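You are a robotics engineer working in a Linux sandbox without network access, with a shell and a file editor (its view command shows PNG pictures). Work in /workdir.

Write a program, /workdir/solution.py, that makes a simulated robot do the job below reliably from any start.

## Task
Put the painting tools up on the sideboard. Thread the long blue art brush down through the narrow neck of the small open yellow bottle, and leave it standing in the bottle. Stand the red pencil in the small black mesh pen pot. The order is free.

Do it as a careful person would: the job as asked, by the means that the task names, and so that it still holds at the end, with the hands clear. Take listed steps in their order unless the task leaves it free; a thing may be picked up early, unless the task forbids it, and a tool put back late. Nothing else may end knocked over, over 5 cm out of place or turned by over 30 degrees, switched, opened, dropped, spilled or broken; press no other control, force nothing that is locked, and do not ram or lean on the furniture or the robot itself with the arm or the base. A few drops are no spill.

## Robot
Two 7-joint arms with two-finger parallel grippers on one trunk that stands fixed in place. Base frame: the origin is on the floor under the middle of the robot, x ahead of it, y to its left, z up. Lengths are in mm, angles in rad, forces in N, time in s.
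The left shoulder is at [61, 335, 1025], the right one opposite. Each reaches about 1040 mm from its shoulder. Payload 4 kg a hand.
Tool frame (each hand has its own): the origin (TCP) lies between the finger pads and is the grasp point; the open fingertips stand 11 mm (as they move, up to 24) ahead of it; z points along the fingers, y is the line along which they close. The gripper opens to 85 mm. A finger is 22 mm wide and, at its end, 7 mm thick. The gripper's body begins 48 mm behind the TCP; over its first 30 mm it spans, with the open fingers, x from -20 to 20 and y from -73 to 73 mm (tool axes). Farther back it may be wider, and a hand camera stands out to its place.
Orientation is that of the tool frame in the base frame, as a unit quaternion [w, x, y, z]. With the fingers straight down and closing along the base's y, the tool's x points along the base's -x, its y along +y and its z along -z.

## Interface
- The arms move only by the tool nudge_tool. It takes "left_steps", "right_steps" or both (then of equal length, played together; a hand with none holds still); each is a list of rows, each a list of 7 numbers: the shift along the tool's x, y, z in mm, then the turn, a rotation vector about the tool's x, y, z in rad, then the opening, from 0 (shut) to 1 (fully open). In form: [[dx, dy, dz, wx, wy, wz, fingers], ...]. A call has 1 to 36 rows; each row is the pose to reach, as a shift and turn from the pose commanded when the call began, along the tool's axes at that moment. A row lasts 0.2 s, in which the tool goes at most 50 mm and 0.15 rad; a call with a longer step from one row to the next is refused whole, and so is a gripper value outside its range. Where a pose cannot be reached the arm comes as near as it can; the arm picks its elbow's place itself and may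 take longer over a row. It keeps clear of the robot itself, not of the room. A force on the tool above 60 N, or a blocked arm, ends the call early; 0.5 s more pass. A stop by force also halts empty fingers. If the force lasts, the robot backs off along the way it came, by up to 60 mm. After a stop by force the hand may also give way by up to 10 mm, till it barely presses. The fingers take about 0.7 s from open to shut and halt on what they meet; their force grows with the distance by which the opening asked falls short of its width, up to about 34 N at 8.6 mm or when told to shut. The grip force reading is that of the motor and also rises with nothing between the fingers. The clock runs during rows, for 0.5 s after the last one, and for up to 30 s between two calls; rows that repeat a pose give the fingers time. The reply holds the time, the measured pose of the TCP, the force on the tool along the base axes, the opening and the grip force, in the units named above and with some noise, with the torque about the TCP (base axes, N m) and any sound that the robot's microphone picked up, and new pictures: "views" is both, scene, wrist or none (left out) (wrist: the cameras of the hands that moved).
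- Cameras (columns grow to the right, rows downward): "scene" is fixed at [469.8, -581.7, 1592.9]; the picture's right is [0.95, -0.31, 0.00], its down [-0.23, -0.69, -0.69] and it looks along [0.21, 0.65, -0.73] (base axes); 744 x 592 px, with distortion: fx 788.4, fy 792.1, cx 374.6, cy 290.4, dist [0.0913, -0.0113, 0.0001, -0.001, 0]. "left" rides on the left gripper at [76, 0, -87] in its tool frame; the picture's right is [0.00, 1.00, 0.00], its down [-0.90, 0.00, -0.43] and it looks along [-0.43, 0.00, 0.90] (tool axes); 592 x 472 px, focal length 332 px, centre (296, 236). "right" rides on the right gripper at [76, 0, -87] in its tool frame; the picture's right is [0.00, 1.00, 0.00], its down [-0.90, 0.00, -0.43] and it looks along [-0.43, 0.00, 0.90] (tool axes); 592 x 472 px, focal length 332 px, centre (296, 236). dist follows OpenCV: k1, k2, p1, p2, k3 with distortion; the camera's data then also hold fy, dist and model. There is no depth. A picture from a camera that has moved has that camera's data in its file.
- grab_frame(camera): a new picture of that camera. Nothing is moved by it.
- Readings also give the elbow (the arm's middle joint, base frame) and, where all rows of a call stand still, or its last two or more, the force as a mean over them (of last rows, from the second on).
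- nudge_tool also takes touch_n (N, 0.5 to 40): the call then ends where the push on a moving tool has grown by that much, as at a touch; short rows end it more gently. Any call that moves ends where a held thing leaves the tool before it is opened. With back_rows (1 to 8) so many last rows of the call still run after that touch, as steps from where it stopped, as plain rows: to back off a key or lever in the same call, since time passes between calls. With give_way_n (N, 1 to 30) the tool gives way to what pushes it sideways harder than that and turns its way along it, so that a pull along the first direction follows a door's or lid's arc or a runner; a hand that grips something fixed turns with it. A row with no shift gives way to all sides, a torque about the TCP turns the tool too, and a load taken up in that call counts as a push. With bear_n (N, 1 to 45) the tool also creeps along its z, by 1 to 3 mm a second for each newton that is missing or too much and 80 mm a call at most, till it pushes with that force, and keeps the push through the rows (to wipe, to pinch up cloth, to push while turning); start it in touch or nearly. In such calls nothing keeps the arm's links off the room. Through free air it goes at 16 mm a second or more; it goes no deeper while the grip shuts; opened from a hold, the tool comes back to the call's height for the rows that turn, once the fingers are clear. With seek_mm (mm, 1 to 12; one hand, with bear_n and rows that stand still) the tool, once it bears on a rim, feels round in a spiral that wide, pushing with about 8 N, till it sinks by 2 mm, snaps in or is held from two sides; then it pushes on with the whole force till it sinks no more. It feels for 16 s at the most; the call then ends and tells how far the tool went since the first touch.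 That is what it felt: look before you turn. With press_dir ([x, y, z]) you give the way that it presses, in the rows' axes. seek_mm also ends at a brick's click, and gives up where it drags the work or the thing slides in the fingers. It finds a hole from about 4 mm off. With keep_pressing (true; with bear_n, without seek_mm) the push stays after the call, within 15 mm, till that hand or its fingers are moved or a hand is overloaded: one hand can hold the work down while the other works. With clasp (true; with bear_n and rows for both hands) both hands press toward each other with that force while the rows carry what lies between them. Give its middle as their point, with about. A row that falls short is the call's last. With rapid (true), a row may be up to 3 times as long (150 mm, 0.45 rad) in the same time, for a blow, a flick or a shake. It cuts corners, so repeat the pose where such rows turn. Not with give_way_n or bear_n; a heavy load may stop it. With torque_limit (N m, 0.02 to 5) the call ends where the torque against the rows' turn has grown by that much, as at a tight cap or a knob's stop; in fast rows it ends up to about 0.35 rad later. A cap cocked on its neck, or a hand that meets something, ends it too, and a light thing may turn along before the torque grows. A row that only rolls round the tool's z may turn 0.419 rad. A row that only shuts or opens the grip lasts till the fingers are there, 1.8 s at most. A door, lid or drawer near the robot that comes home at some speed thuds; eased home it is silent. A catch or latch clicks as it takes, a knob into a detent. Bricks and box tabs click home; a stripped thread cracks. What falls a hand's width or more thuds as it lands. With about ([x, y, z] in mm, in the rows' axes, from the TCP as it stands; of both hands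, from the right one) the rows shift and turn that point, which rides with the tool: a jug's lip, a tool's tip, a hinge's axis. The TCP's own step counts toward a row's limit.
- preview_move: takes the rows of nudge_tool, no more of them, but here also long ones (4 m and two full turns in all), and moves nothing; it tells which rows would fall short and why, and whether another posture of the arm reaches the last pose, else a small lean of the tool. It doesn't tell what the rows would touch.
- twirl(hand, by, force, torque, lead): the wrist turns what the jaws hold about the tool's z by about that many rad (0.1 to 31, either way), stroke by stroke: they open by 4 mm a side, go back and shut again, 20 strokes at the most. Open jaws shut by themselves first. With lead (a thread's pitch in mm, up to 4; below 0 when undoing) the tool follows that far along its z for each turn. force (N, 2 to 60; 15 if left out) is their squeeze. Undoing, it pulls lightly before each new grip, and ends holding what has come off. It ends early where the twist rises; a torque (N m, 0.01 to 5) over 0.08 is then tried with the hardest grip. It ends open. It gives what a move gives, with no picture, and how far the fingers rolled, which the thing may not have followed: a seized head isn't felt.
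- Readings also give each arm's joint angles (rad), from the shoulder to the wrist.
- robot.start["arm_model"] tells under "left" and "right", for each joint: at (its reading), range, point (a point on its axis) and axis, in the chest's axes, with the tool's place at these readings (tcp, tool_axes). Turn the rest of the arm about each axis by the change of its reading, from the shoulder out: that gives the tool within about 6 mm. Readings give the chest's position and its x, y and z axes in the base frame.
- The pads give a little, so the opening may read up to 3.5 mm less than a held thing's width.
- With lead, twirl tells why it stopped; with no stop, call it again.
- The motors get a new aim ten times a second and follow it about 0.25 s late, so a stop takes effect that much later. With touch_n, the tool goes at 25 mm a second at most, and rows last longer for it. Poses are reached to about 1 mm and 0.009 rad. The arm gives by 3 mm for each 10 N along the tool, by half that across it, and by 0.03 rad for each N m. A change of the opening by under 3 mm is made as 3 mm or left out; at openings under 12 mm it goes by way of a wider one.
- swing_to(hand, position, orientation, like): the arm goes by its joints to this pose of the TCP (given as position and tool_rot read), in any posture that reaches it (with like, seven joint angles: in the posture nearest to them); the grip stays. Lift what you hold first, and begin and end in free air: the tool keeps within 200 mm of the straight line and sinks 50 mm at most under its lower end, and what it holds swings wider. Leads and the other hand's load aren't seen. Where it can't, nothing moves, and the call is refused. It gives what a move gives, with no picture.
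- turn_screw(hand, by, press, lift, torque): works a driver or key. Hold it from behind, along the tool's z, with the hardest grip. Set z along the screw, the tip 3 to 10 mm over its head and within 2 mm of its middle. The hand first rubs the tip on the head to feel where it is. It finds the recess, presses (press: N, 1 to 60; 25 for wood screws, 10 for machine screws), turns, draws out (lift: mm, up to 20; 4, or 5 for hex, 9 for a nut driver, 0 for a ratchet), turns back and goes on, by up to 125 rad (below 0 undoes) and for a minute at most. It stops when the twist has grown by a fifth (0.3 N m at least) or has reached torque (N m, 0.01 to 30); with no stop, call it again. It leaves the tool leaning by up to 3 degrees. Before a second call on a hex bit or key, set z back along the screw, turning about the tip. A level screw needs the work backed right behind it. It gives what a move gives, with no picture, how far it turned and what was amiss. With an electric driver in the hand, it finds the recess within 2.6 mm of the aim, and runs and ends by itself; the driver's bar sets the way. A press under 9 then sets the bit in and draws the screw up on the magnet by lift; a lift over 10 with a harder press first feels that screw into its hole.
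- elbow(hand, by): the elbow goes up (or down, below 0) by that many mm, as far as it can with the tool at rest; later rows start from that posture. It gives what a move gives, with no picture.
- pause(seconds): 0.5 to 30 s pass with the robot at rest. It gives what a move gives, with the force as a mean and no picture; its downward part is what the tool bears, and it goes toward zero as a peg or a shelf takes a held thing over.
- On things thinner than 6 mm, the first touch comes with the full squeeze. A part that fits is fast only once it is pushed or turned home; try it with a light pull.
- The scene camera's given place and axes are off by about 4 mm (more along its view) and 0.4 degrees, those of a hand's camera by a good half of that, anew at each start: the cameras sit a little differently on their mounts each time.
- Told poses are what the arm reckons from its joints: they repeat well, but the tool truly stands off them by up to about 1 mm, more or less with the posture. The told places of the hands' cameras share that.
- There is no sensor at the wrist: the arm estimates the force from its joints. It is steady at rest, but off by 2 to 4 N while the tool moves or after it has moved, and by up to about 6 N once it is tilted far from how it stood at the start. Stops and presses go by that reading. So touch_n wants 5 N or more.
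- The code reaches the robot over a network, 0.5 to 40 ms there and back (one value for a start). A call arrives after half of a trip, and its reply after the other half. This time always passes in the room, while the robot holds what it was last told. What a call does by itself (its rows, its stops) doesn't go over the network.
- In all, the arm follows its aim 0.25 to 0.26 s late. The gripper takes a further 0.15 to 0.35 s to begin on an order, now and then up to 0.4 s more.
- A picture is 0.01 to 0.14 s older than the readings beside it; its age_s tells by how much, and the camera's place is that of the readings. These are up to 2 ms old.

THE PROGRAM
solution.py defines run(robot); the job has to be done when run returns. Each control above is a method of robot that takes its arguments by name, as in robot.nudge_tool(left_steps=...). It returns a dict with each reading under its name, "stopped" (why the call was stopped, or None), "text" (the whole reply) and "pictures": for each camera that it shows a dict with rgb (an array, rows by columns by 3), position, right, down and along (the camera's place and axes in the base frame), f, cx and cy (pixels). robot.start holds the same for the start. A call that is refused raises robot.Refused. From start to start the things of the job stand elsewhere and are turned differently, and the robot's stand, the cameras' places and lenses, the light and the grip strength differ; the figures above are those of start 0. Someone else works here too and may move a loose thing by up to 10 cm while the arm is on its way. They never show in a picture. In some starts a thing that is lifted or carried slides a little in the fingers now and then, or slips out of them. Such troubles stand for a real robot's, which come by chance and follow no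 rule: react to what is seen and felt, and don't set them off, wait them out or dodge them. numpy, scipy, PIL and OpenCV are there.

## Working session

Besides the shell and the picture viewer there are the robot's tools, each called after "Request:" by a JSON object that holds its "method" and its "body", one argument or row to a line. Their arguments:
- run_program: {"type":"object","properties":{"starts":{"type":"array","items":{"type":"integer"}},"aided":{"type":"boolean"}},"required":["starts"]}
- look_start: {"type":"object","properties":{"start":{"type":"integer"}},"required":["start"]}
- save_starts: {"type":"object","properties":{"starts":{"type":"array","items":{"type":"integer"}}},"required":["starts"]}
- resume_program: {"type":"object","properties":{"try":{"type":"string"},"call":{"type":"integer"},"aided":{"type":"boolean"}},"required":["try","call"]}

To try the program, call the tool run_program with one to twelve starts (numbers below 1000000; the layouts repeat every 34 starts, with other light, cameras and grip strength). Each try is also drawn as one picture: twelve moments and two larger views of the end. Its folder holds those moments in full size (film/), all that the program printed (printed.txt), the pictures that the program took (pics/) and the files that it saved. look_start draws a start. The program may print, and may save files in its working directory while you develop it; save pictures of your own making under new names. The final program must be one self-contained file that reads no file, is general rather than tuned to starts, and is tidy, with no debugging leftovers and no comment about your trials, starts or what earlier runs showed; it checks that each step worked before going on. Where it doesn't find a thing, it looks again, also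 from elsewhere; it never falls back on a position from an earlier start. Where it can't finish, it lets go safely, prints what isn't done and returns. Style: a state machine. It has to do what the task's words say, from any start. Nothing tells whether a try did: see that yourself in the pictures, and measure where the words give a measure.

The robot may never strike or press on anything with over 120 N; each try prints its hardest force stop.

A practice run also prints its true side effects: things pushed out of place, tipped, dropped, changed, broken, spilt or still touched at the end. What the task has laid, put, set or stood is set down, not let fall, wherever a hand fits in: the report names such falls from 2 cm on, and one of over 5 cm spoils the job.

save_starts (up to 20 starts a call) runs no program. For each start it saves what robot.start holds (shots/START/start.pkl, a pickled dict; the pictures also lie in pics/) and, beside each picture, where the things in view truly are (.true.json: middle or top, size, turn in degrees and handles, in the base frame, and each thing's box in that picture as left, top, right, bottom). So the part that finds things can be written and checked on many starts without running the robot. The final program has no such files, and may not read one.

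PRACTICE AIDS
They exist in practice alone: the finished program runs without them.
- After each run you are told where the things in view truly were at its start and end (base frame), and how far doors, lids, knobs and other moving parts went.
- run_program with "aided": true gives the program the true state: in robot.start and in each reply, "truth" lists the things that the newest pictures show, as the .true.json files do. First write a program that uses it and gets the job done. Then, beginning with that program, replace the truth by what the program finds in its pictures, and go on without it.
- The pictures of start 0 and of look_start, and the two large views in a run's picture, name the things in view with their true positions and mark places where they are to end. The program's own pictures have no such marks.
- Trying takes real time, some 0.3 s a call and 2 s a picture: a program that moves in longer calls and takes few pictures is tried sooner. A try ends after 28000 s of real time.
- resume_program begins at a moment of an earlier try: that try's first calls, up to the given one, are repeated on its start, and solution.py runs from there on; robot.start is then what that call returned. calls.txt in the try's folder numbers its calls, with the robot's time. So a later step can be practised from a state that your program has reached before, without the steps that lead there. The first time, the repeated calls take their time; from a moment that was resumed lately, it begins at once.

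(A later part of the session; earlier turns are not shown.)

View /workdir/dev/m_scene0.png

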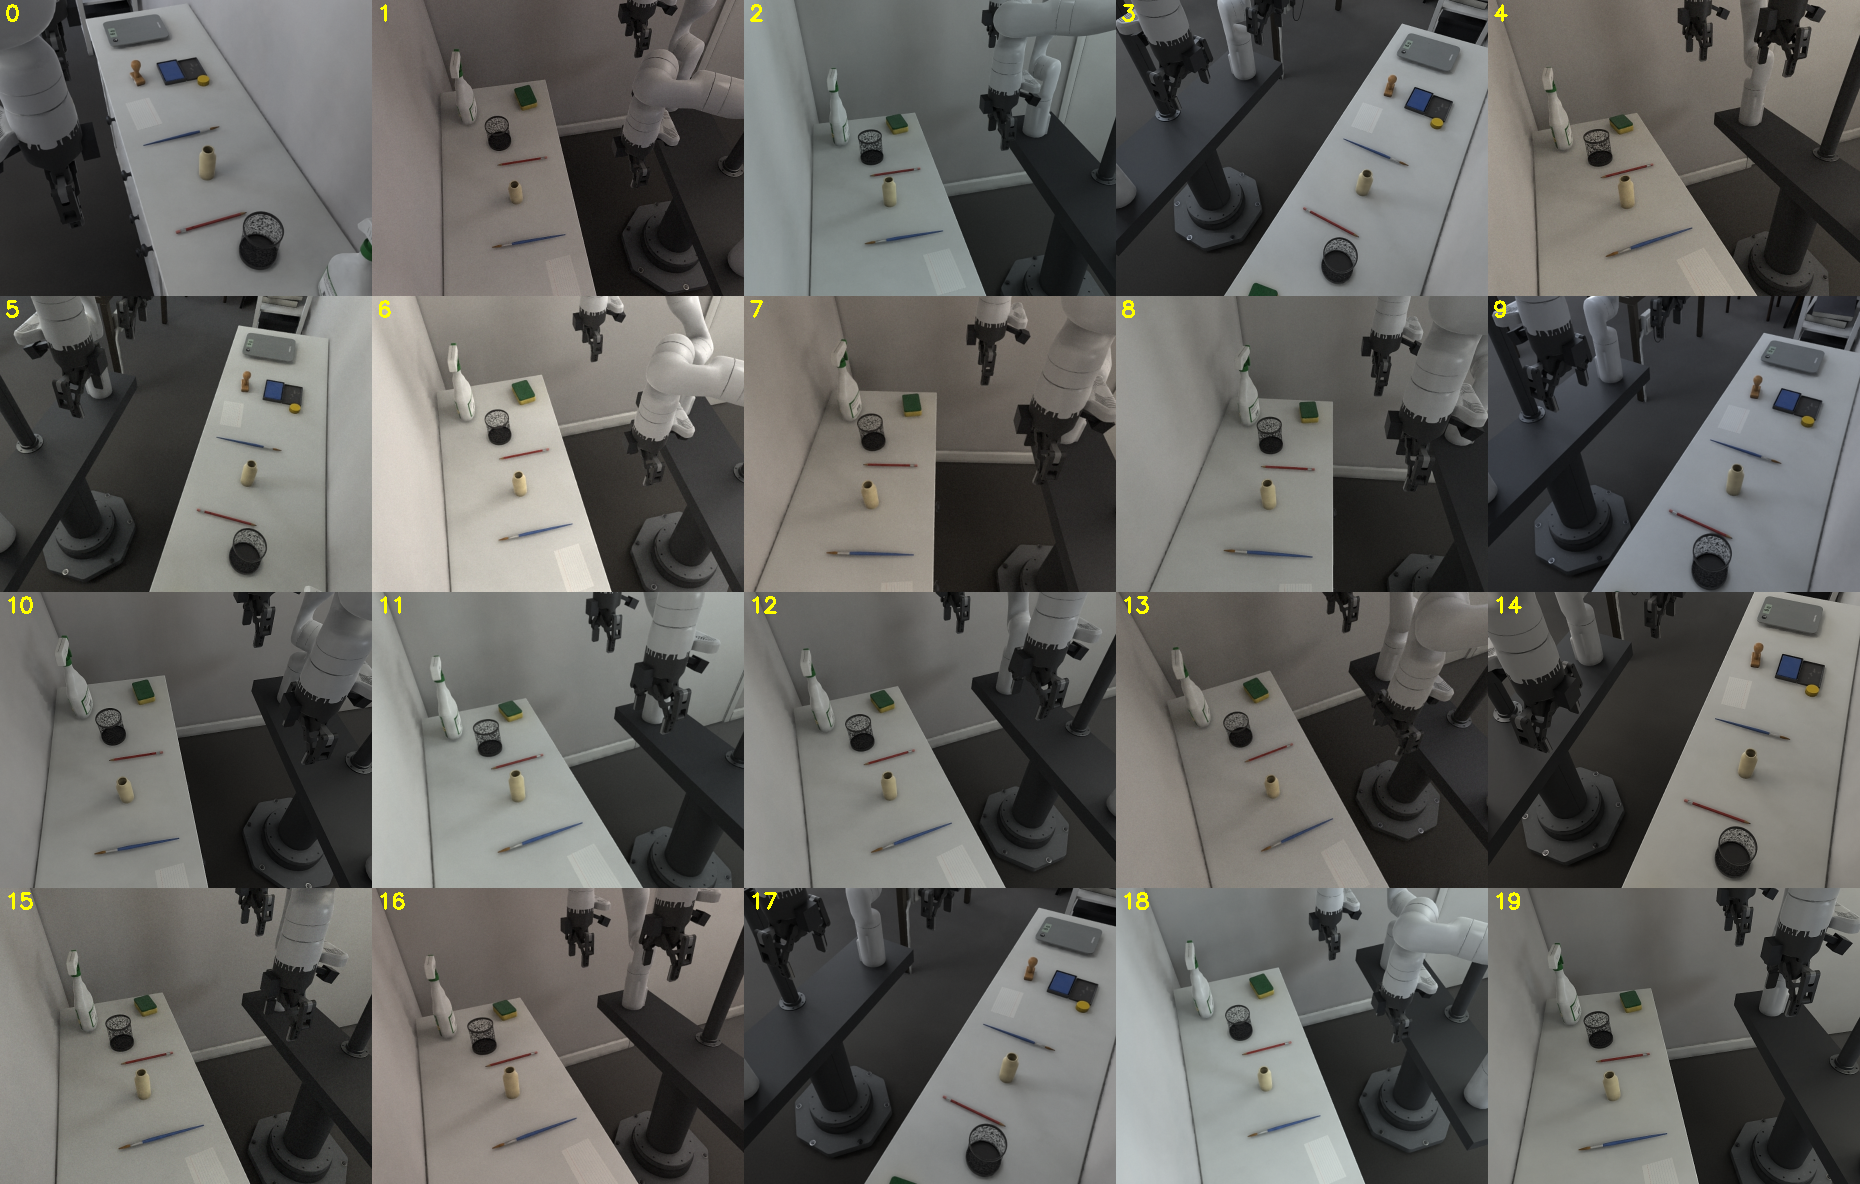

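View /workdir/dev/m_left1.png

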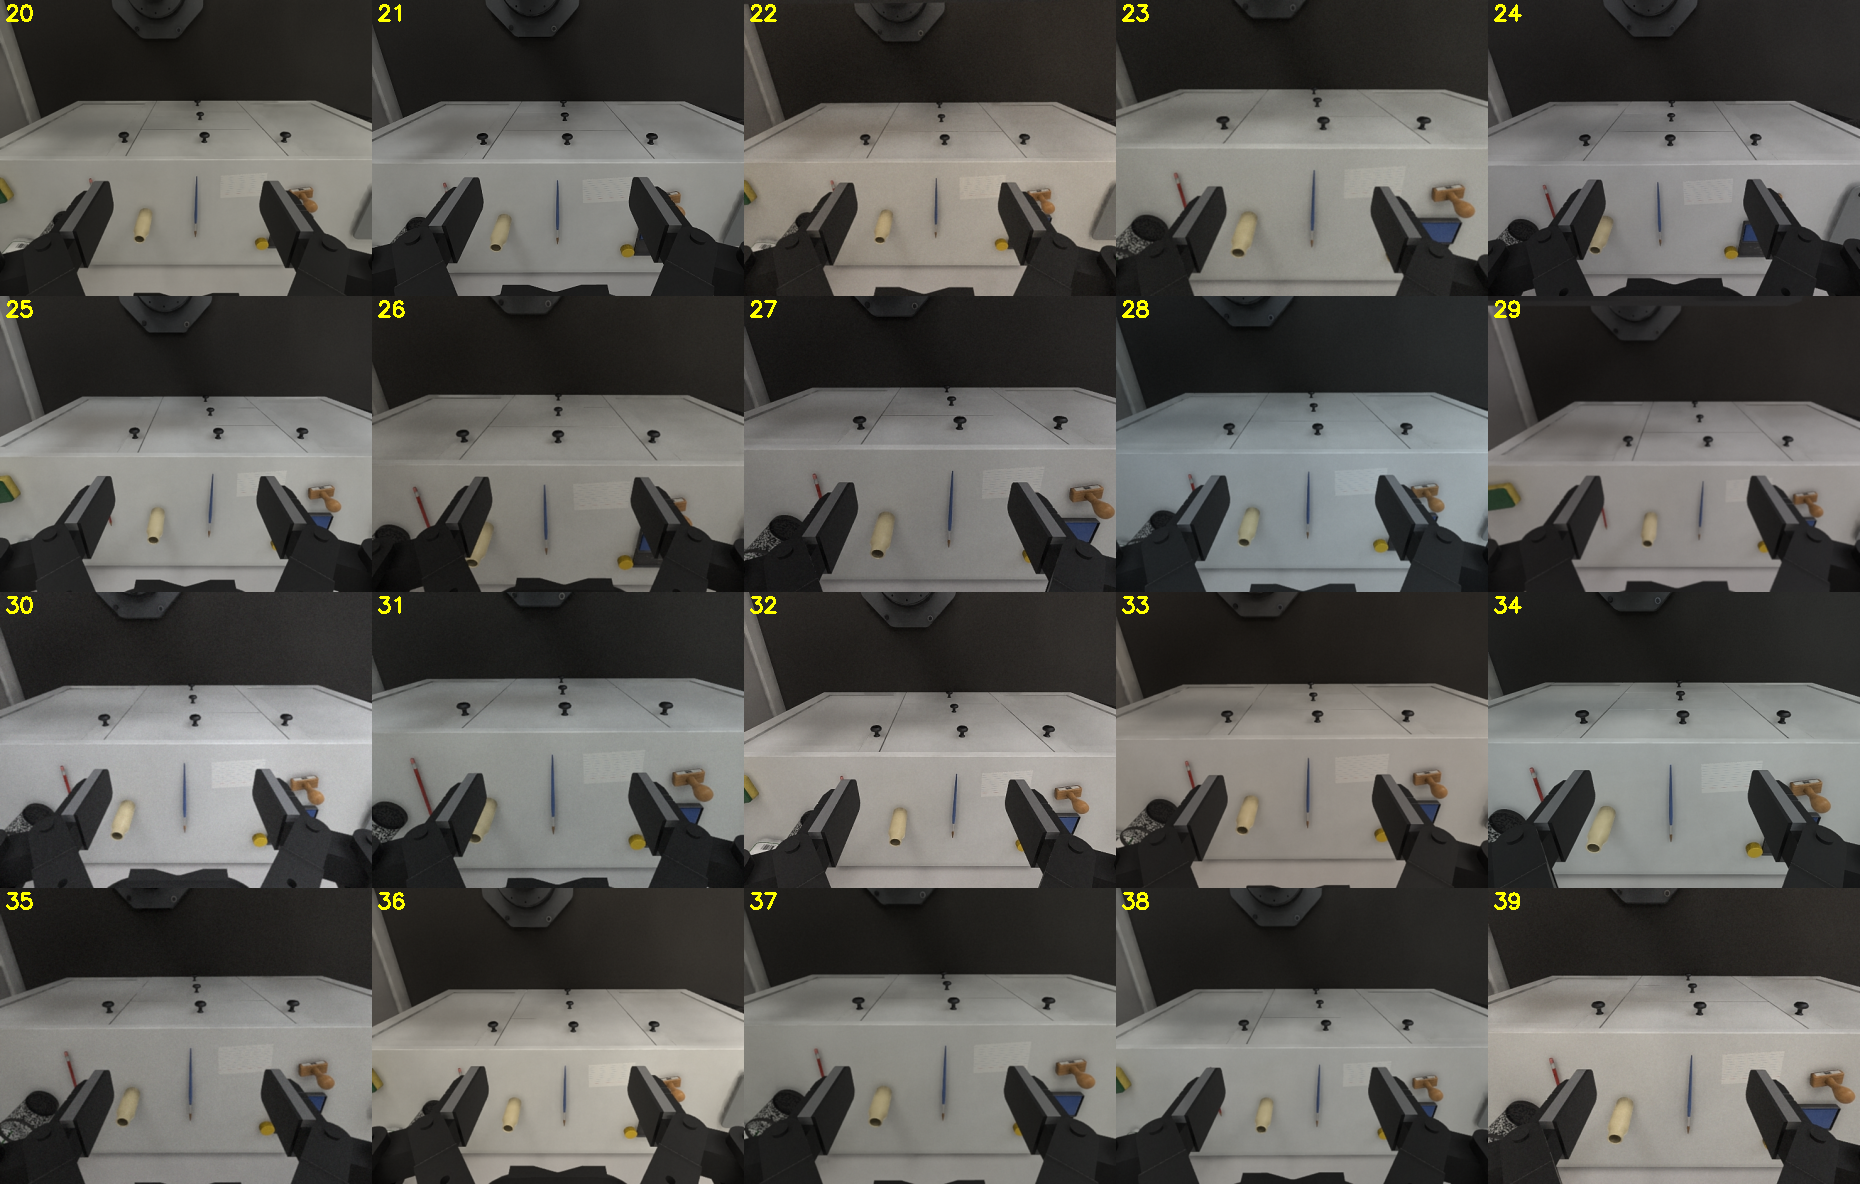

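```bash
cd /workdir; cat > dev/util.py <<'EOF'
import pickle, json, cv2, numpy as np
def load(s): return pickle.load(open(f'/workdir/shots/{s}/start.pkl','rb'))
def truth(s):
    T={}
    for c in ['scene','left','right']:
        for t in json.load(open(f'/workdir/shots/{s}/pics/000_{c}.true.json'))['things']: T.setdefault(t['name'],t)
    return T
def proj(p,P):
    P=np.asarray(P,float)-np.asarray(p['position'])
    x=P@np.asarray(p['right']); y=P@np.asarray(p['down']); z=P@np.asarray(p['along'])
    x=x/z;y=y/z
    if 'dist' in p:
        k1,k2,p1,p2,k3=p['dist']; r2=x*x+y*y; g=1+k1*r2+k2*r2*r2+k3*r2**3
        x,y=x*g+2*p1*x*y+p2*(r2+2*x*x), y*g+p1*(r2+2*y*y)+2*p2*x*y
    return np.stack([p['cx']+p['f']*x,p['cy']+p.get('fy',p['f'])*y],-1)
def ortho(p,z,x0=450,x1=1000,y0=-700,y1=800,s=1.0):
    X,Y=np.meshgrid(np.arange(x1,x0,-s),np.arange(y1,y0,-s),indexing='ij')
    uv=proj(p,np.stack([X,Y,np.full_like(X,z,dtype=float)],-1)).astype(np.float32)
    return cv2.remap(np.ascontiguousarray(p['rgb']),uv[...,0],uv[...,1],cv2.INTER_LINEAR)
EOF
python3 -c "
import sys; sys.path.insert(0,'dev')
from util import *
ims=[]
for s in (5,7):
    d=load(s); im=ortho(d['pictures']['scene'],800)[...,::-1].copy()
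    for x in range(500,1000,100):
        cv2.line(im,(0,1000-x),(1500,1000-x),(0,255,255),1); cv2.putText(im,str(x),(0,1000-x),0,0.5,(0,255,255))
    for y in range(-600,800,100):
        cv2.line(im,(800-y,0),(800-y,10),(0,255,255),1); cv2.putText(im,str(y),(800-y,22),0,0.4,(0,255,255))
    ims.append(im)
cv2.imwrite('dev/o.png',np.vstack(ims))
from scipy.spatial.transform import Rotation as R
for s in range(0,40,3):
    d=load(s)
    for h in ('left','right'):
        q=d[h+'_tool_rot']; M=R.from_quat(q[1:]+q[:1]).as_matrix(); p=d['pictures'][h]
        print(s,h,np.round(M.T@(p['position']-d[h+'_position']),1),np.round(M.T@p['along'],3),p['f'],p['cx'],p['cy'],p['rgb'].shape,'dist' in p, end=' | ')
    p=d['pictures']['scene'];print(p['f'],p['rgb'].shape)
"
```

```text
0 left [ 75.7   0.6 -86.9] [-0.43   0.001  0.903] 331.6 296.0 236.0 (472, 592, 3) False | 0 right [ 75.1  -1.  -86.9] [-0.43   0.001  0.903] 331.6 296.0 236.0 (472, 592, 3) False | 788.4 (592, 744, 3)
3 left [ 75.2   0.7 -87.1] [-0.43   0.     0.903] 331.6 296.0 236.0 (472, 592, 3) False | 3 right [ 75.7  -0.8 -87.2] [-0.43   0.     0.903] 331.6 296.0 236.0 (472, 592, 3) False | 655.4 (592, 744, 3)
6 left [ 76.1   0.3 -86.8] [-0.431  0.001  0.902] 331.6 296.0 236.0 (472, 592, 3) False | 6 right [ 74.8  -0.  -87. ] [-0.43   0.001  0.903] 331.6 296.0 236.0 (472, 592, 3) False | 788.4 (592, 744, 3)
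9 left [ 75.6   0.2 -87.1] [-0.43  -0.     0.903] 331.6 296.0 236.0 (472, 592, 3) False | 9 right [ 75.3   0.6 -86.9] [-0.431 -0.001  0.902] 331.6 296.0 236.0 (472, 592, 3) False | 687.6 (592, 744, 3)
12 left [ 75.8   0.1 -86.7] [-0.431  0.001  0.903] 331.6 296.0 236.0 (472, 592, 3) False | 12 right [ 74.7  -0.2 -87. ] [-0.429  0.001  0.903] 331.6 296.0 236.0 (472, 592, 3) False | 590.9 (592, 744, 3)
15 left [ 75.2  -0.5 -87.3] [-0.431  0.002  0.902] 331.6 296.0 236.0 (472, 592, 3) False | 15 right [ 76.6  -0.4 -86.8] [-0.433  0.     0.901] 331.6 296.0 236.0 (472, 592, 3) False | 603.1 (592, 744, 3)
18 left [ 75.9   0.5 -86.9] [-0.429  0.002  0.903] 331.6 296.0 236.0 (472, 592, 3) False | 18 right [ 75.4  -0.4 -87. ] [-0.429  0.002  0.903] 331.6 296.0 236.0 (472, 592, 3) False | 788.4 (592, 744, 3)
21 left [ 76.4   0.1 -87.1] [-0.431 -0.002  0.903] 331.6 296.0 236.0 (472, 592, 3) False | 21 right [ 75.1   0.6 -86.9] [-0.43  -0.     0.903] 331.6 296.0 236.0 (472, 592, 3) False | 666.5 (592, 744, 3)
24 left [ 75.5   0.6 -86.8] [-0.43   0.001  0.903] 331.6 296.0 236.0 (472, 592, 3) False | 24 right [ 75.1  -0.8 -87.1] [-0.43   0.001  0.903] 331.6 296.0 236.0 (472, 592, 3) False | 685.0 (592, 744, 3)
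27 left [ 75.4  -0.5 -87.2] [-0.431  0.001  0.902] 331.6 296.0 236.0 (472, 592, 3) False | 27 right [ 76.8   0.5 -87.1] [-0.431  0.001  0.902] 331.6 296.0 236.0 (472, 592, 3) False | 610.9 (592, 744, 3)
30 left [ 75.2   0.4 -87.4] [-0.432 -0.002  0.902] 331.6 296.0 236.0 (472, 592, 3) False | 30 right [ 75.3  -0.9 -86.8] [-0.431 -0.002  0.902] 331.6 296.0 236.0 (472, 592, 3) False | 687.1 (592, 744, 3)
33 left [ 75.7   0.6 -87. ] [-0.43   0.001  0.903] 331.6 296.0 236.0 (472, 592, 3) False | 33 right [ 74.6  -0.2 -87. ] [-0.429  0.001  0.903] 331.6 296.0 236.0 (472, 592, 3) False | 599.3 (592, 744, 3)
36 left [ 76.1  -0.6 -87. ] [-0.432  0.001  0.902] 331.6 296.0 236.0 (472, 592, 3) False | 36 right [ 75.6   1.2 -87. ] [-0.431  0.001  0.903] 331.6 296.0 236.0 (472, 592, 3) False | 642.5 (592, 744, 3)
39 left [ 75.7  -0.6 -86.7] [-0.43   0.001  0.903] 331.6 296.0 236.0 (472, 592, 3) False | 39 right [ 76.3   0.4 -86.9] [-0.43   0.     0.903] 331.6 296.0 236.0 (472, 592, 3) False | 788.4 (592, 744, 3)
```

View /workdir/dev/o.png

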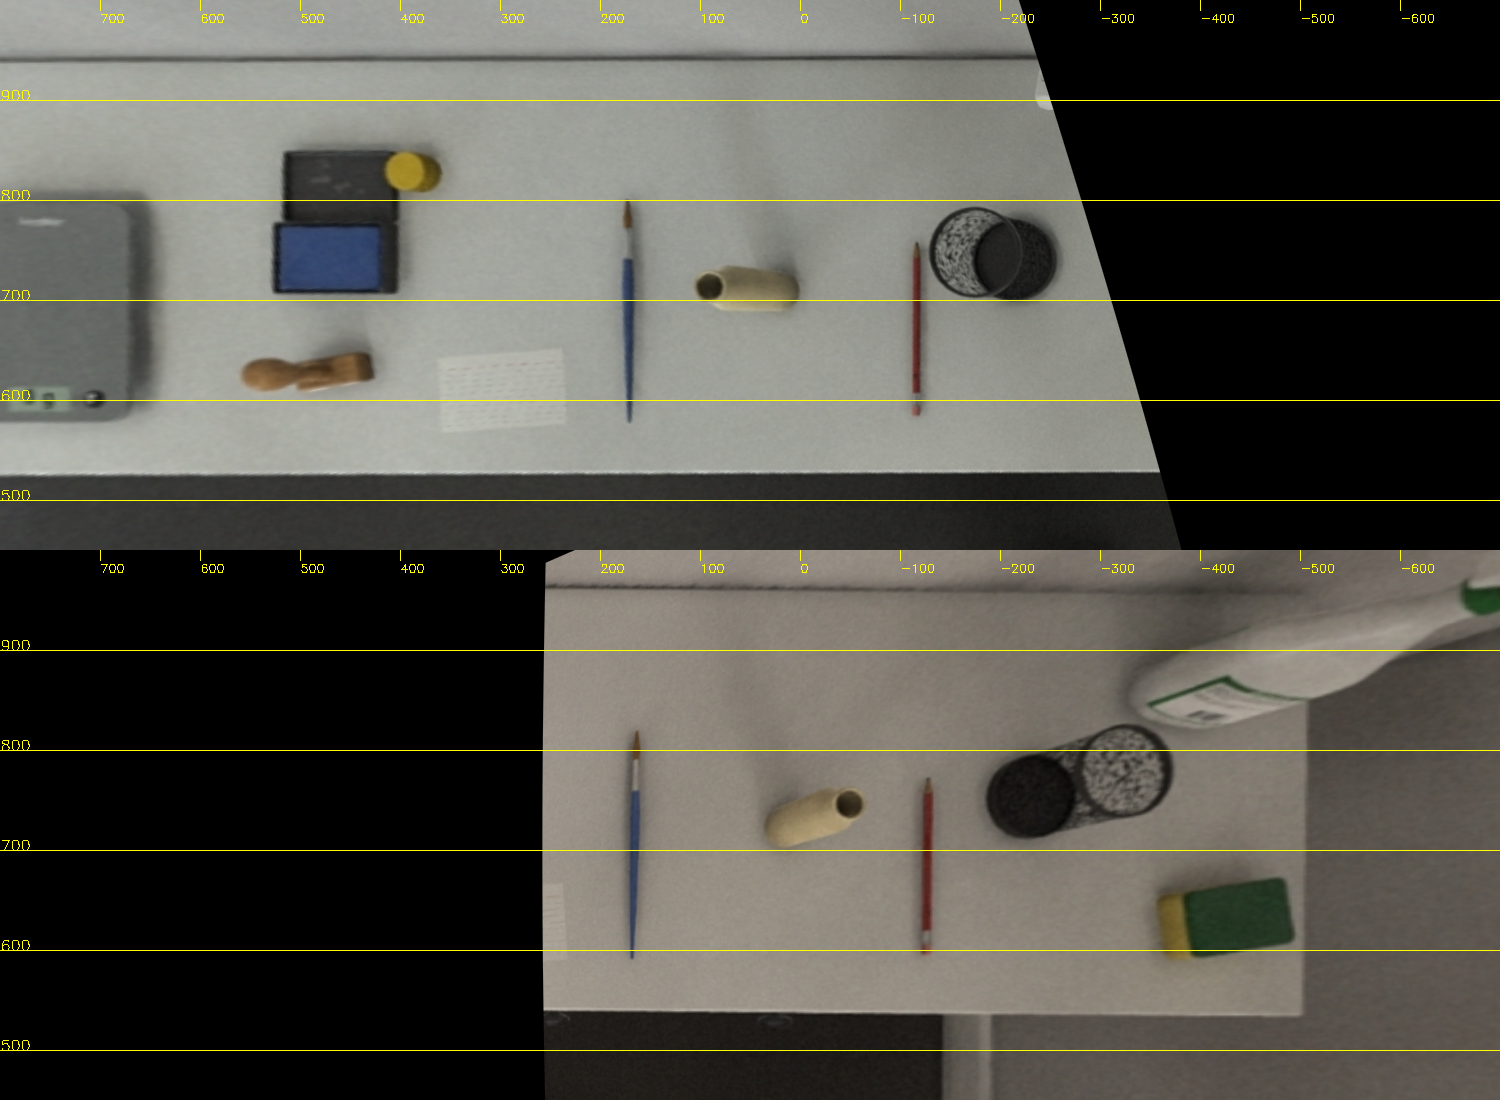

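```bash
cd /workdir; cat > dev/proto1.py <<'EOF'
import numpy as np, pickle
from scipy.spatial.transform import Rotation as Rot
DOWN=np.diag([1.,-1.,-1.])
def att(yaw,pitch): return Rot.from_euler('ZY',[yaw,-pitch]).as_matrix()@DOWN
class Rig:
    def __init__(s,robot):
        s.robot=robot; s.r=robot.start; s.grip={'left':1.,'right':1.}
        s.ang={'left':np.array([-np.pi,0]),'right':np.array([np.pi,0])}
        s.T={}; s.note(robot.start)
    def note(s,r):
        for t in r.get('truth',[]) or []: s.T[t['name']]=t
    def pose(s,h):
        q=s.r[h+'_tool_rot']; return np.array(s.r[h+'_position'],float),Rot.from_quat(list(q[1:])+[q[0]]).as_matrix()
    def play(s,h,poses,views=None,**kw):
        for i in range(0,len(poses),20):
            p0,R0=s.pose(h)
            rows=[[*map(float,R0.T@(p-p0)),*map(float,Rot.from_matrix(R0.T@R).as_rotvec()),s.grip[h]] for p,R in poses[i:i+20]]
            k=dict(kw)
            if views and i+20>=len(poses): k['views']=views
            s.r=s.robot.nudge_tool(**{h+'_steps':rows},**k); s.note(s.r)
            if s.r['stopped']: print('STOP',s.r['stopped']); break
        p,R=s.pose(h)
        print(h,'t',s.r['t'],p,'err',np.round(p-poses[-1][0],1),round(Rot.from_matrix(R.T@poses[-1][1]).magnitude(),3),'q',s.r[h+'_joint angles'],'el',s.r[h+'_elbow'],'F',s.r[h+'_contact_force'],'o',s.r[h+'_opening'],s.r[h+'_grasp_force'])
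    def go(s,h,p,yaw=None,pitch=None,step=35,**kw):
        p0,_=s.pose(h); a0=s.ang[h]; a1=np.array([a0[0] if yaw is None else yaw,a0[1] if pitch is None else pitch]); p=np.array(p,float)
        n=int(max(1,np.ceil(np.linalg.norm(p-p0)/step),np.ceil(np.linalg.norm(a1-a0)/0.12)))
        s.play(h,[(p0+(p-p0)*u,att(*(a0+(a1-a0)*u))) for u in np.arange(1,n+1)/n],**kw); s.ang[h]=a1
    def fingers(s,h,g):
        s.grip[h]=g; s.play(h,[s.pose(h)]*2)
    def shot(s,c):
        r=s.robot.grab_frame(camera=c); s.note(r); return r
    def watch(s,h,target,yaw,dist=300,dep=0.6):
        pitch=np.pi/2-dep+0.27
        R=att(yaw,pitch); d=np.array([np.cos(yaw)*np.cos(dep),np.sin(yaw)*np.cos(dep),-np.sin(dep)])
        s.go(h,np.array(target)-dist*d-R@[76,0,-87],yaw,pitch,views='wrist')
def run(robot):
    g=Rig(robot)
    b=np.array(g.T['art brush']['centre']); v=np.array(g.T['gum bottle']['centre'])
    G=np.array([b[0]-112.5+135,b[1],0])
    pv=robot.preview_move(left_steps=[[0,0,0,0,0,1.0,1],[0,0,0,0,0,2.0,1]]); print({k:v for k,v in pv.items() if k!='pictures'})
    g.go('right',[450,-300,1100],0,0)
    g.go('left',[560,b[1],1080],0,0)
    g.go('left',G+[0,0,1000],views='both'); print(g.r['text'])
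    g.grip['left']=0.4
    g.go('left',G+[0,0,880],views='wrist')
    g.go('left',G+[0,0,835])
    g.go('left',G+[0,0,815],step=1.2,touch_n=6); print(g.r['text'])
    r=robot.pause(seconds=0.5); print(r['text'][:300]); g.r=r
    p,_=g.pose('left'); g.go('left',p+[0,0,2.5])
    g.watch('right',G+[0,0,840],0.9,dist=330,dep=0.5)
    g.fingers('left',0)
    r=g.shot('right'); print(list(r.keys()))
    g.go('left',G+[0,0,960],views='wrist')
    g.watch('right',[v[0],v[1],930],1.05)
    g.go('left',G+[-20,0,1000],-0.8,0)
    g.go('left',[v[0],v[1],894+135+30],-0.8,np.pi/2,views='both')
    g.shot('right'); print(g.T['art brush'])
    g.watch('right',[v[0],v[1],930],0.1); print(g.T['art brush'])
    g.go('left',[v[0],v[1],894+135-15],step=10); g.shot('right')
    g.go('left',[v[0],v[1],804+135+8],step=10)
    g.go('left',[v[0],v[1],804+135-4],step=1,touch_n=5); g.shot('right'); print(g.T['art brush'])
    g.fingers('left',0.2); g.fingers('left',0.6); g.shot('right'); print(g.T['art brush'])
    p,R=g.pose('left'); g.go('left',p-R[:,2]*120,views='both'); g.shot('right'); print(g.T['art brush'])
EOF
cp dev/proto1.py solution.py
```

```text
(no output)
```

Request:
{"method": "run_program", "body": {
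  "starts": [0],
  "aided": true
}}

```text
start 0: the program ran to its end; ended at 55 s after 30 calls; force stops 0; side effects: none; picture: runs/003_start0/film.png
truly, at the start (base frame, mm): pencil middle [680.0, -120.0, 804.0], turned 0.0 degrees; pen pot middle [750.0, -220.0, 849.0], turned 0.0 degrees; art brush middle [700.0, 170.0, 805.0], turned 0.0 degrees; gum bottle middle [720.0, 20.0, 847.0], turned 0.0 degrees; index card middle [620.0, 300.0, 800.0], turned -86.0 degrees; sponge middle [630.0, -400.0, 816.0]
truly, at the end (base frame, mm): pencil middle [680.0, -120.0, 804.0], turned 0.0 degrees; pen pot middle [750.0, -220.0, 849.0], turned 0.0 degrees; art brush middle [762.0, 54.0, 803.0], turned 172.0 degrees; gum bottle middle [719.0, 20.0, 847.0], turned 0.0 degrees; index card middle [620.0, 300.0, 800.0], turned -86.0 degrees; top sideboard drawer middle [680.0, 200.0, 630.0], slid to 0.0 (shut 0.0, open 308.0); gum bottle cap middle [840.0, 383.0, 808.0], turned 0.0 degrees; rubber stamp middle [640.0, 460.0, 839.0], turned -80.0 degrees; ink pad middle [790.0, 460.0, 808.0], turned -90.0 degrees
truly, parts that move: spray bottle trigger turns from 0 (shut) to 20 (open) degrees: -0 at the start, -0 to -0 on the way, -0 at the end; top sideboard drawer slides from 0 (shut) to 308 (open) mm: 0 at the start, 0 to 0 on the way, 0 at the end; middle sideboard drawer slides from 0 (shut) to 308 (open) mm: 0 at the start, 0 to 0 on the way, 0 at the end
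6] 0.004 q [0.141, 1.117, -0.663, 0.349, 0.597, 1.74, -0.354] el [434.0, 283.0, 1212.8] F [1.0, 2.9, -2.1] o 9.2 33.4
right t 34.2 [ 627.  -143.7  999.7] err [1.5 1.  0.4] 0.006 q [-0.717, 0.855, -0.88, 1.883, 1.765, -0.531, -0.661] el [292.2, -541.9, 1304.9] F [1.3, 1.2, 1.6] o 85.1 0.0
left t 36.3 [702.3 170.1 998.9] err [-0.2  0.1 -1.1] 0.007 q [0.131, 1.054, -0.719, 0.379, 0.627, 1.792, 0.41] el [420.9, 289.1, 1236.0] F [2.2, 3.9, 0.6] o 9.2 33.3
left t 39.6 [ 719.4   20.5 1060.9] err [-0.6  0.5  1.9] 0.002 q [-0.356, 1.004, -0.908, 1.815, 0.634, -0.731, 0.307] el [388.1, 459.8, 1255.0] F [1.8, 2.0, 1.9] o 9.2 33.9
{'name': 'art brush', 'centre': [735.0, 6.0, 1038.0], 'size': [225.0, 9.0, 10.0], 'yaw': 157.0, 'tilt': 91, 'foot_top_z': [925.0, 1150.0]}
right t 43.6 [5.3150e+02 8.0000e-01 1.0001e+03] err [ 0.5 -0.2  0.8] 0.004 q [0.904, 0.553, -0.166, 2.159, -1.107, -1.086, 0.45] el [200.0, -159.9, 1383.2] F [1.3, -1.5, 0.9] o 85.1 0.1
{'name': 'art brush', 'centre': [735.0, 6.0, 1038.0], 'size': [225.0, 9.0, 10.0], 'yaw': 162.0, 'tilt': 91, 'foot_top_z': [925.0, 1151.0]}
left t 45.1 [ 720.4   19.9 1014.3] err [ 0.4 -0.1  0.3] 0.002 q [-0.332, 1.098, -0.862, 1.817, 0.668, -0.803, 0.353] el [410.3, 459.0, 1220.8] F [4.4, 2.7, 3.2] o 9.2 33.6
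left t 47.1 [720.4  18.8 947.2] err [ 0.4 -1.2  0.2] 0.002 q [-0.304, 1.239, -0.801, 1.792, 0.731, -0.89, 0.401] el [436.0, 455.0, 1166.2] F [3.0, 1.6, 1.9] o 9.2 34.4
left t 50.2 [720.7  20.  935.4] err [0.7 0.  0.4] 0.007 q [-0.297, 1.262, -0.789, 1.791, 0.73, -0.913, 0.417] el [440.0, 454.0, 1157.0] F [2.7, 3.5, 4.2] o 9.2 33.6
{'name': 'art brush', 'centre': [736.0, 6.0, 913.0], 'size': [225.0, 9.0, 10.0], 'yaw': 163.0, 'tilt': 91, 'foot_top_z': [800.0, 1025.0]}
left t 51.6 [720.7  20.  935.4] err [0. 0. 0.] 0.0 q [-0.297, 1.262, -0.789, 1.791, 0.73, -0.913, 0.417] el [440.0, 454.0, 1157.0] F [2.7, 3.4, 4.3] o 16.6 0.0
left t 53.1 [720.7  20.  935.4] err [0. 0. 0.] 0.0 q [-0.297, 1.262, -0.789, 1.791, 0.73, -0.913, 0.417] el [440.0, 454.0, 1157.0] F [2.6, 3.5, 4.3] o 50.7 0.0
{'name': 'art brush', 'centre': [743.0, 23.0, 911.0], 'size': [225.0, 9.0, 10.0], 'yaw': 74.0, 'tilt': 94, 'foot_top_z': [799.0, 1023.0]}
left t 54.7 [635.8 106.3 934. ] err [-0.7  0.8 -1.4] 0.002 q [-0.531, 1.234, -0.754, 2.098, 0.867, -1.035, 0.483] el [398.2, 536.2, 1168.0] F [4.6, 2.6, 1.2] o 50.7 0.0
{'name': 'art brush', 'centre': [762.0, 54.0, 803.0], 'size': [225.0, 9.0, 10.0], 'yaw': 172.0, 'tilt': 177, 'foot_top_z': [793.0, 813.0]}
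```

```bash
cd /workdir; ls runs/003_start0 runs/003_start0/pics | tr '\n' ' '; cut -c1-330 runs/003_start0/printed.txt | grep -v '^right_\|^chest' | head -64
```

```text
runs/003_start0: calls.txt film film.png pics printed.txt solution.py  runs/003_start0/pics: 000_left.json 000_left.png 000_right.json 000_right.png 000_scene.json 000_scene.png 008_left.json 008_left.png 008_scene.json 008_scene.png 009_left.json 009_left.png 015_right.json 015_right.png 018_right.json 018_right.png 019_left.json 019_left.png 020_right.json 020_right.png 023_left.json 023_left.png 023_scene.json 023_scene.png 024_right.json 024_right.png 025_right.json 025_right.png 028_right.json 028_right.png 032_right.json 032_right.png 035_right.json 035_right.png 036_left.json 036_left.png 036_scene.json 036_scene.png 037_right.json 037_right.png {'stopped': None, 'text': 'left hand would fall short: row 2 (row 2: joint 6, 7 at its end (1 is at the shoulder); short by 2.0 mm and 0.716 rad; another posture of the arm reaches the last pose)', 'left hand would fall short': 'row 2 (row 2: joint 6, 7 at its end (1 is at the shoulder); short by 2.0 mm and 0.716 rad; another po
right t 6.5 [ 450.1 -299.7 1100. ] err [0.1 0.3 0. ] 0.006 q [-0.145, 0.199, -0.279, 1.47, 0.058, 1.478, -0.133] el [140.1, -346.9, 1437.9] F [1.0, 0.3, -0.3] o 85.1 0.1
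left t 13.0 [ 559.7  169.8 1079.7] err [-0.3 -0.2 -0.3] 0.007 q [0.356, 0.518, 0.099, 1.054, -0.054, 1.567, -0.269] el [258.0, 262.1, 1390.0] F [0.5, 0.7, -1.0] o 85.1 0.1
left t 17.3 [720.3 170.5 999.6] err [-2.2  0.5 -0.4] 0.007 q [0.229, 1.175, -0.728, 0.035, 0.719, 1.937, -0.25] el [437.9, 248.8, 1190.7] F [0.0, 1.9, -0.1] o 85.1 0.0
t: 17.3
left_position: [720.3, 170.5, 999.6]
left_tool_rot: [0.0, 1.0, -0.002, 0.003]
left_contact_force: [0.0, 1.9, -0.1]
left_wrist_torque: [-0.31, 0.38, -0.01]
left_opening: 85.1
left_grasp_force: 0.0
left_joint angles: [0.229, 1.175, -0.728, 0.035, 0.719, 1.937, -0.25]
left_elbow: [437.9, 248.8, 1190.7]
left joints allow a turn about the tool's z of: [0.0, 0.0]
left t 18.9 [723.6 170.4 881.3] err [1.1 0.4 1.3] 0.009 q [0.075, 1.157, -0.716, 0.571, 0.644, 1.543, -0.443] el [443.0, 308.1, 1197.9] F [0.9, 1.9, 0.7] o 34.4 0.0
left t 19.9 [722.7 170.5 834.4] err [ 0.2  0.5 -0.6] 0.004 q [0.051, 1.182, -0.7, 0.684, 0.648, 1.415, -0.469] el [447.9, 318.0, 1188.0] F [0.8, 2.7, 2.7] o 34.0 0.0
STOP stopped in row 17 (left hand): the force on the tool changed by as much as was asked; the commanded pose now lies on the row's line, as far along as the tool got
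left t 23.8 [722.4 169.4 822.6] err [-0.1 -0.6  7.6] 0.006 q [0.051, 1.194, -0.689, 0.695, 0.646, 1.393, -0.483] el [449.0, 316.9, 1184.0] F [-0.1, 1.2, 0.1] o 34.4 0.3
t: 23.8
left_position: [722.4, 169.4, 822.6]
left_tool_rot: [0.0, 1.0, 0.003, 0.001]
left_contact_force: [-0.1, 1.2, 0.1]
left_wrist_torque: [-0.08, 0.28, 0.2]
left_opening: 34.4
left_grasp_force: 0.3
left_joint angles: [0.051, 1.194, -0.689, 0.695, 0.646, 1.393, -0.483]
left_elbow: [449.0, 316.9, 1184.0]
left joints allow a turn about the tool's z of: [3.665, -2.793]
stopped in row 17 (left hand): the force on the tool changed by as much as was asked; the commanded pose now lies on the row's line, as far along as the tool got
t: 24.8
left_position: [722.7, 169.3, 822.6]
left_tool_rot: [0.0, 1.0, 0.003, 0.001]
left_contact_force: [0.3, 1.1, -0.6]
left_mean force: [0.21, 1.13, -0.46]
left_wrist_torque: [-0.1, 0.25, 0.2]
left_opening: 34.4
left_grasp_force: 0.3
left_joint angles: [0.051, 1.192, -0.689, 0.696, 0.646, 1.391, 
left t 25.5 [722.8 169.  824.6] err [ 0.1 -0.3 -0.5] 0.01 q [0.058, 1.199, -0.689, 0.672, 0.644, 1.414, -0.466] el [450.0, 314.0, 1181.1] F [-0.1, 1.3, -0.9] o 34.4 0.0
right t 29.1 [583.8  -4.3 903.8] err [-0.6 -0.2 -0.6] 0.004 q [-0.195, 1.042, -0.639, 2.168, 0.56, -0.984, 0.45] el [412.9, -407.1, 1239.9] F [1.0, 0.3, -0.6] o 85.1 0.0
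left t 30.6 [722.8 169.4 824.8] err [-0.1  0.   0.1] 0.0 q [0.058, 1.199, -0.689, 0.672, 0.644, 1.414, -0.466] el [449.9, 314.8, 1182.0] F [-0.1, 2.5, 0.4] o 9.2 34.0
['stopped', 'text', 'taken', 'truth', 'pictures']
left t 32.1 [721.6 169.9 960.6] err [-0.9 -0.1  0.6] 0.004 q [0.141, 1.117, -0.663, 0.349, 0.597, 1.74, -0.354] el [434.0, 283.0, 1212.8] F [1.0, 2.9, -2.1] o 9.2 33.4
right t 34.2 [ 627.  -143.7  999.7] err [1.5 1.  0.4] 0.006 q [-0.717, 0.855, -0.88, 1.883, 1.765, -0.531, -0.661] el [292.2, -541.9, 1304.9] F [1.3, 1.2, 1.6] o 85.1 0.0
left t 36.3 [702.3 170.1 998.9] err [-0.2  0.1 -1.1] 0.007 q [0.131, 1.054, -0.719, 0.379, 0.627, 1.792, 0.41] el [420.9, 289.1, 1236.0] F [2.2, 3.9, 0.6] o 9.2 33.3
left t 39.6 [ 719.4   20.5 1060.9] err [-0.6  0.5  1.9] 0.002 q [-0.356, 1.004, -0.908, 1.815, 0.634, -0.731, 0.307] el [388.1, 459.8, 1255.0] F [1.8, 2.0, 1.9] o 9.2 33.9
{'name': 'art brush', 'centre': [735.0, 6.0, 1038.0], 'size': [225.0, 9.0, 10.0], 'yaw': 157.0, 'tilt': 91, 'foot_top_z': [925.0, 1150.0]}
right t 43.6 [5.3150e+02 8.0000e-01 1.0001e+03] err [ 0.5 -0.2  0.8] 0.004 q [0.904, 0.553, -0.166, 2.159, -1.107, -1.086, 0.45] el [200.0, -159.9, 1383.2] F [1.3, -1.5, 0.9] o 85.1 0.1
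{'name': 'art brush', 'centre': [735.0, 6.0, 1038.0], 'size': [225.0, 9.0, 10.0], 'yaw': 162.0, 'tilt': 91, 'foot_top_z': [925.0, 1151.0]}
left t 45.1 [ 720.4   19.9 1014.3] err [ 0.4 -0.1  0.3] 0.002 q [-0.332, 1.098, -0.862, 1.817, 0.668, -0.803, 0.353] el [410.3, 459.0, 1220.8] F [4.4, 2.7, 3.2] o 9.2 33.6
left t 47.1 [720.4  18.8 947.2] err [ 0.4 -1.2  0.2] 0.002 q [-0.304, 1.239, -0.801, 1.792, 0.731, -0.89, 0.401] el [436.0, 455.0, 1166.2] F [3.0, 1.6, 1.9] o 9.2 34.4
left t 50.2 [720.7  20.  935.4] err [0.7 0.  0.4] 0.007 q [-0.297, 1.262, -0.789, 1.791, 0.73, -0.913, 0.417] el [440.0, 454.0, 1157.0] F [2.7, 3.5, 4.2] o 9.2 33.6
{'name': 'art brush', 'centre': [736.0, 6.0, 913.0], 'size': [225.0, 9.0, 10.0], 'yaw': 163.0, 'tilt': 91, 'foot_top_z': [800.0, 1025.0]}
left t 51.6 [720.7  20.  935.4] err [0. 0. 0.] 0.0 q [-0.297, 1.262, -0.789, 1.791, 0.73, -0.913, 0.417] el [440.0, 454.0, 1157.0] F [2.7, 3.4, 4.3] o 16.6 0.0
left t 53.1 [720.7  20.  935.4] err [0. 0. 0.] 0.0 q [-0.297, 1.262, -0.789, 1.791, 0.73, -0.913, 0.417] el [440.0, 454.0, 1157.0] F [2.6, 3.5, 4.3] o 50.7 0.0
{'name': 'art brush', 'centre': [743.0, 23.0, 911.0], 'size': [225.0, 9.0, 10.0], 'yaw': 74.0, 'tilt': 94, 'foot_top_z': [799.0, 1023.0]}
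left t 54.7 [635.8 106.3 934. ] err [-0.7  0.8 -1.4] 0.002 q [-0.531, 1.234, -0.754, 2.098, 0.867, -1.035, 0.483] el [398.2, 536.2, 1168.0] F [4.6, 2.6, 1.2] o 50.7 0.0
{'name': 'art brush', 'centre': [762.0, 54.0, 803.0], 'size': [225.0, 9.0, 10.0], 'yaw': 172.0, 'tilt': 177, 'foot_top_z': [793.0, 813.0]}
```

View /workdir/runs/003_start0/film.png

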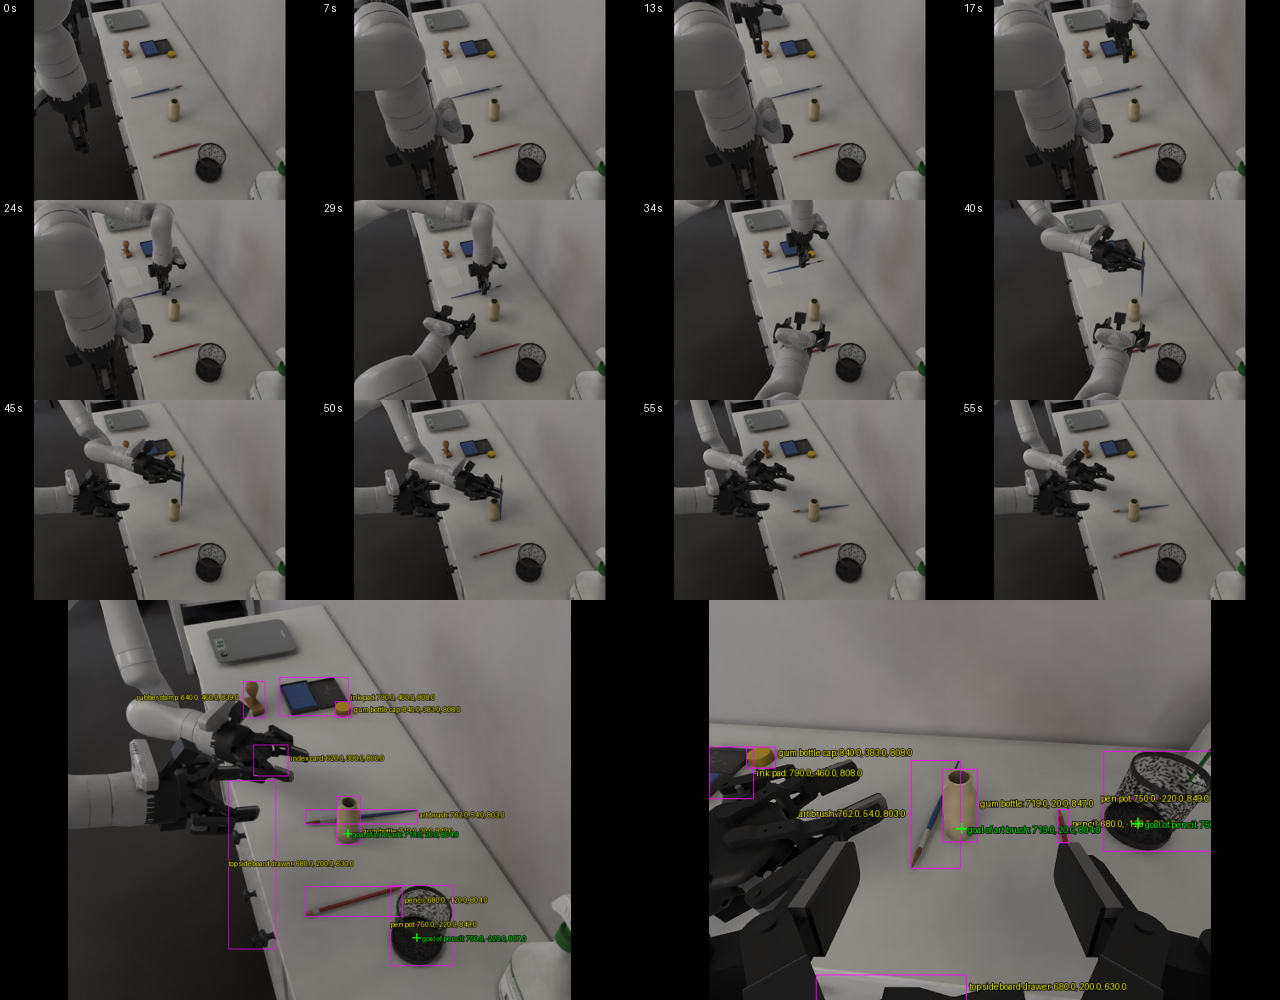

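```bash
cd /workdir; cat > dev/mont.py <<'EOF'
import sys,cv2,numpy as np
out,cols,sc=sys.argv[1],int(sys.argv[2]),float(sys.argv[3]); ims=[]
for f in sys.argv[4:]:
    im=cv2.imread(f); im=cv2.resize(im,(int(592*sc),int(472*sc)),interpolation=cv2.INTER_AREA if sc<1 else cv2.INTER_CUBIC)
    im=np.clip(im.astype(float)*1.35,0,255).astype(np.uint8)
    cv2.putText(im,f.split('/')[-1][:-4],(4,14),0,0.5,(0,255,255),1); ims.append(im)
while len(ims)%cols: ims.append(ims[0]*0)
cv2.imwrite(out,np.vstack([np.hstack(ims[i:i+cols]) for i in range(0,len(ims),cols)]))
EOF
P=runs/003_start0/pics; python3 dev/mont.py dev/o.png 3 1 $P/008_left.png $P/009_left.png $P/015_right.png $P/018_right.png $P/019_left.png $P/023_left.png $P/024_right.png $P/025_right.png $P/032_right.png; cat runs/003_start0/calls.txt | cut -c1-150 | head -12
```

```text
1 0.1 s preview_move
2 4.6 s nudge_tool
3 6.5 s nudge_tool
4 11.1 s nudge_tool
5 13.0 s nudge_tool
6 17.3 s nudge_tool
7 18.9 s nudge_tool
8 19.9 s nudge_tool
9 23.8 s nudge_tool
10 24.8 s pause
11 25.5 s nudge_tool
12 29.1 s nudge_tool
```

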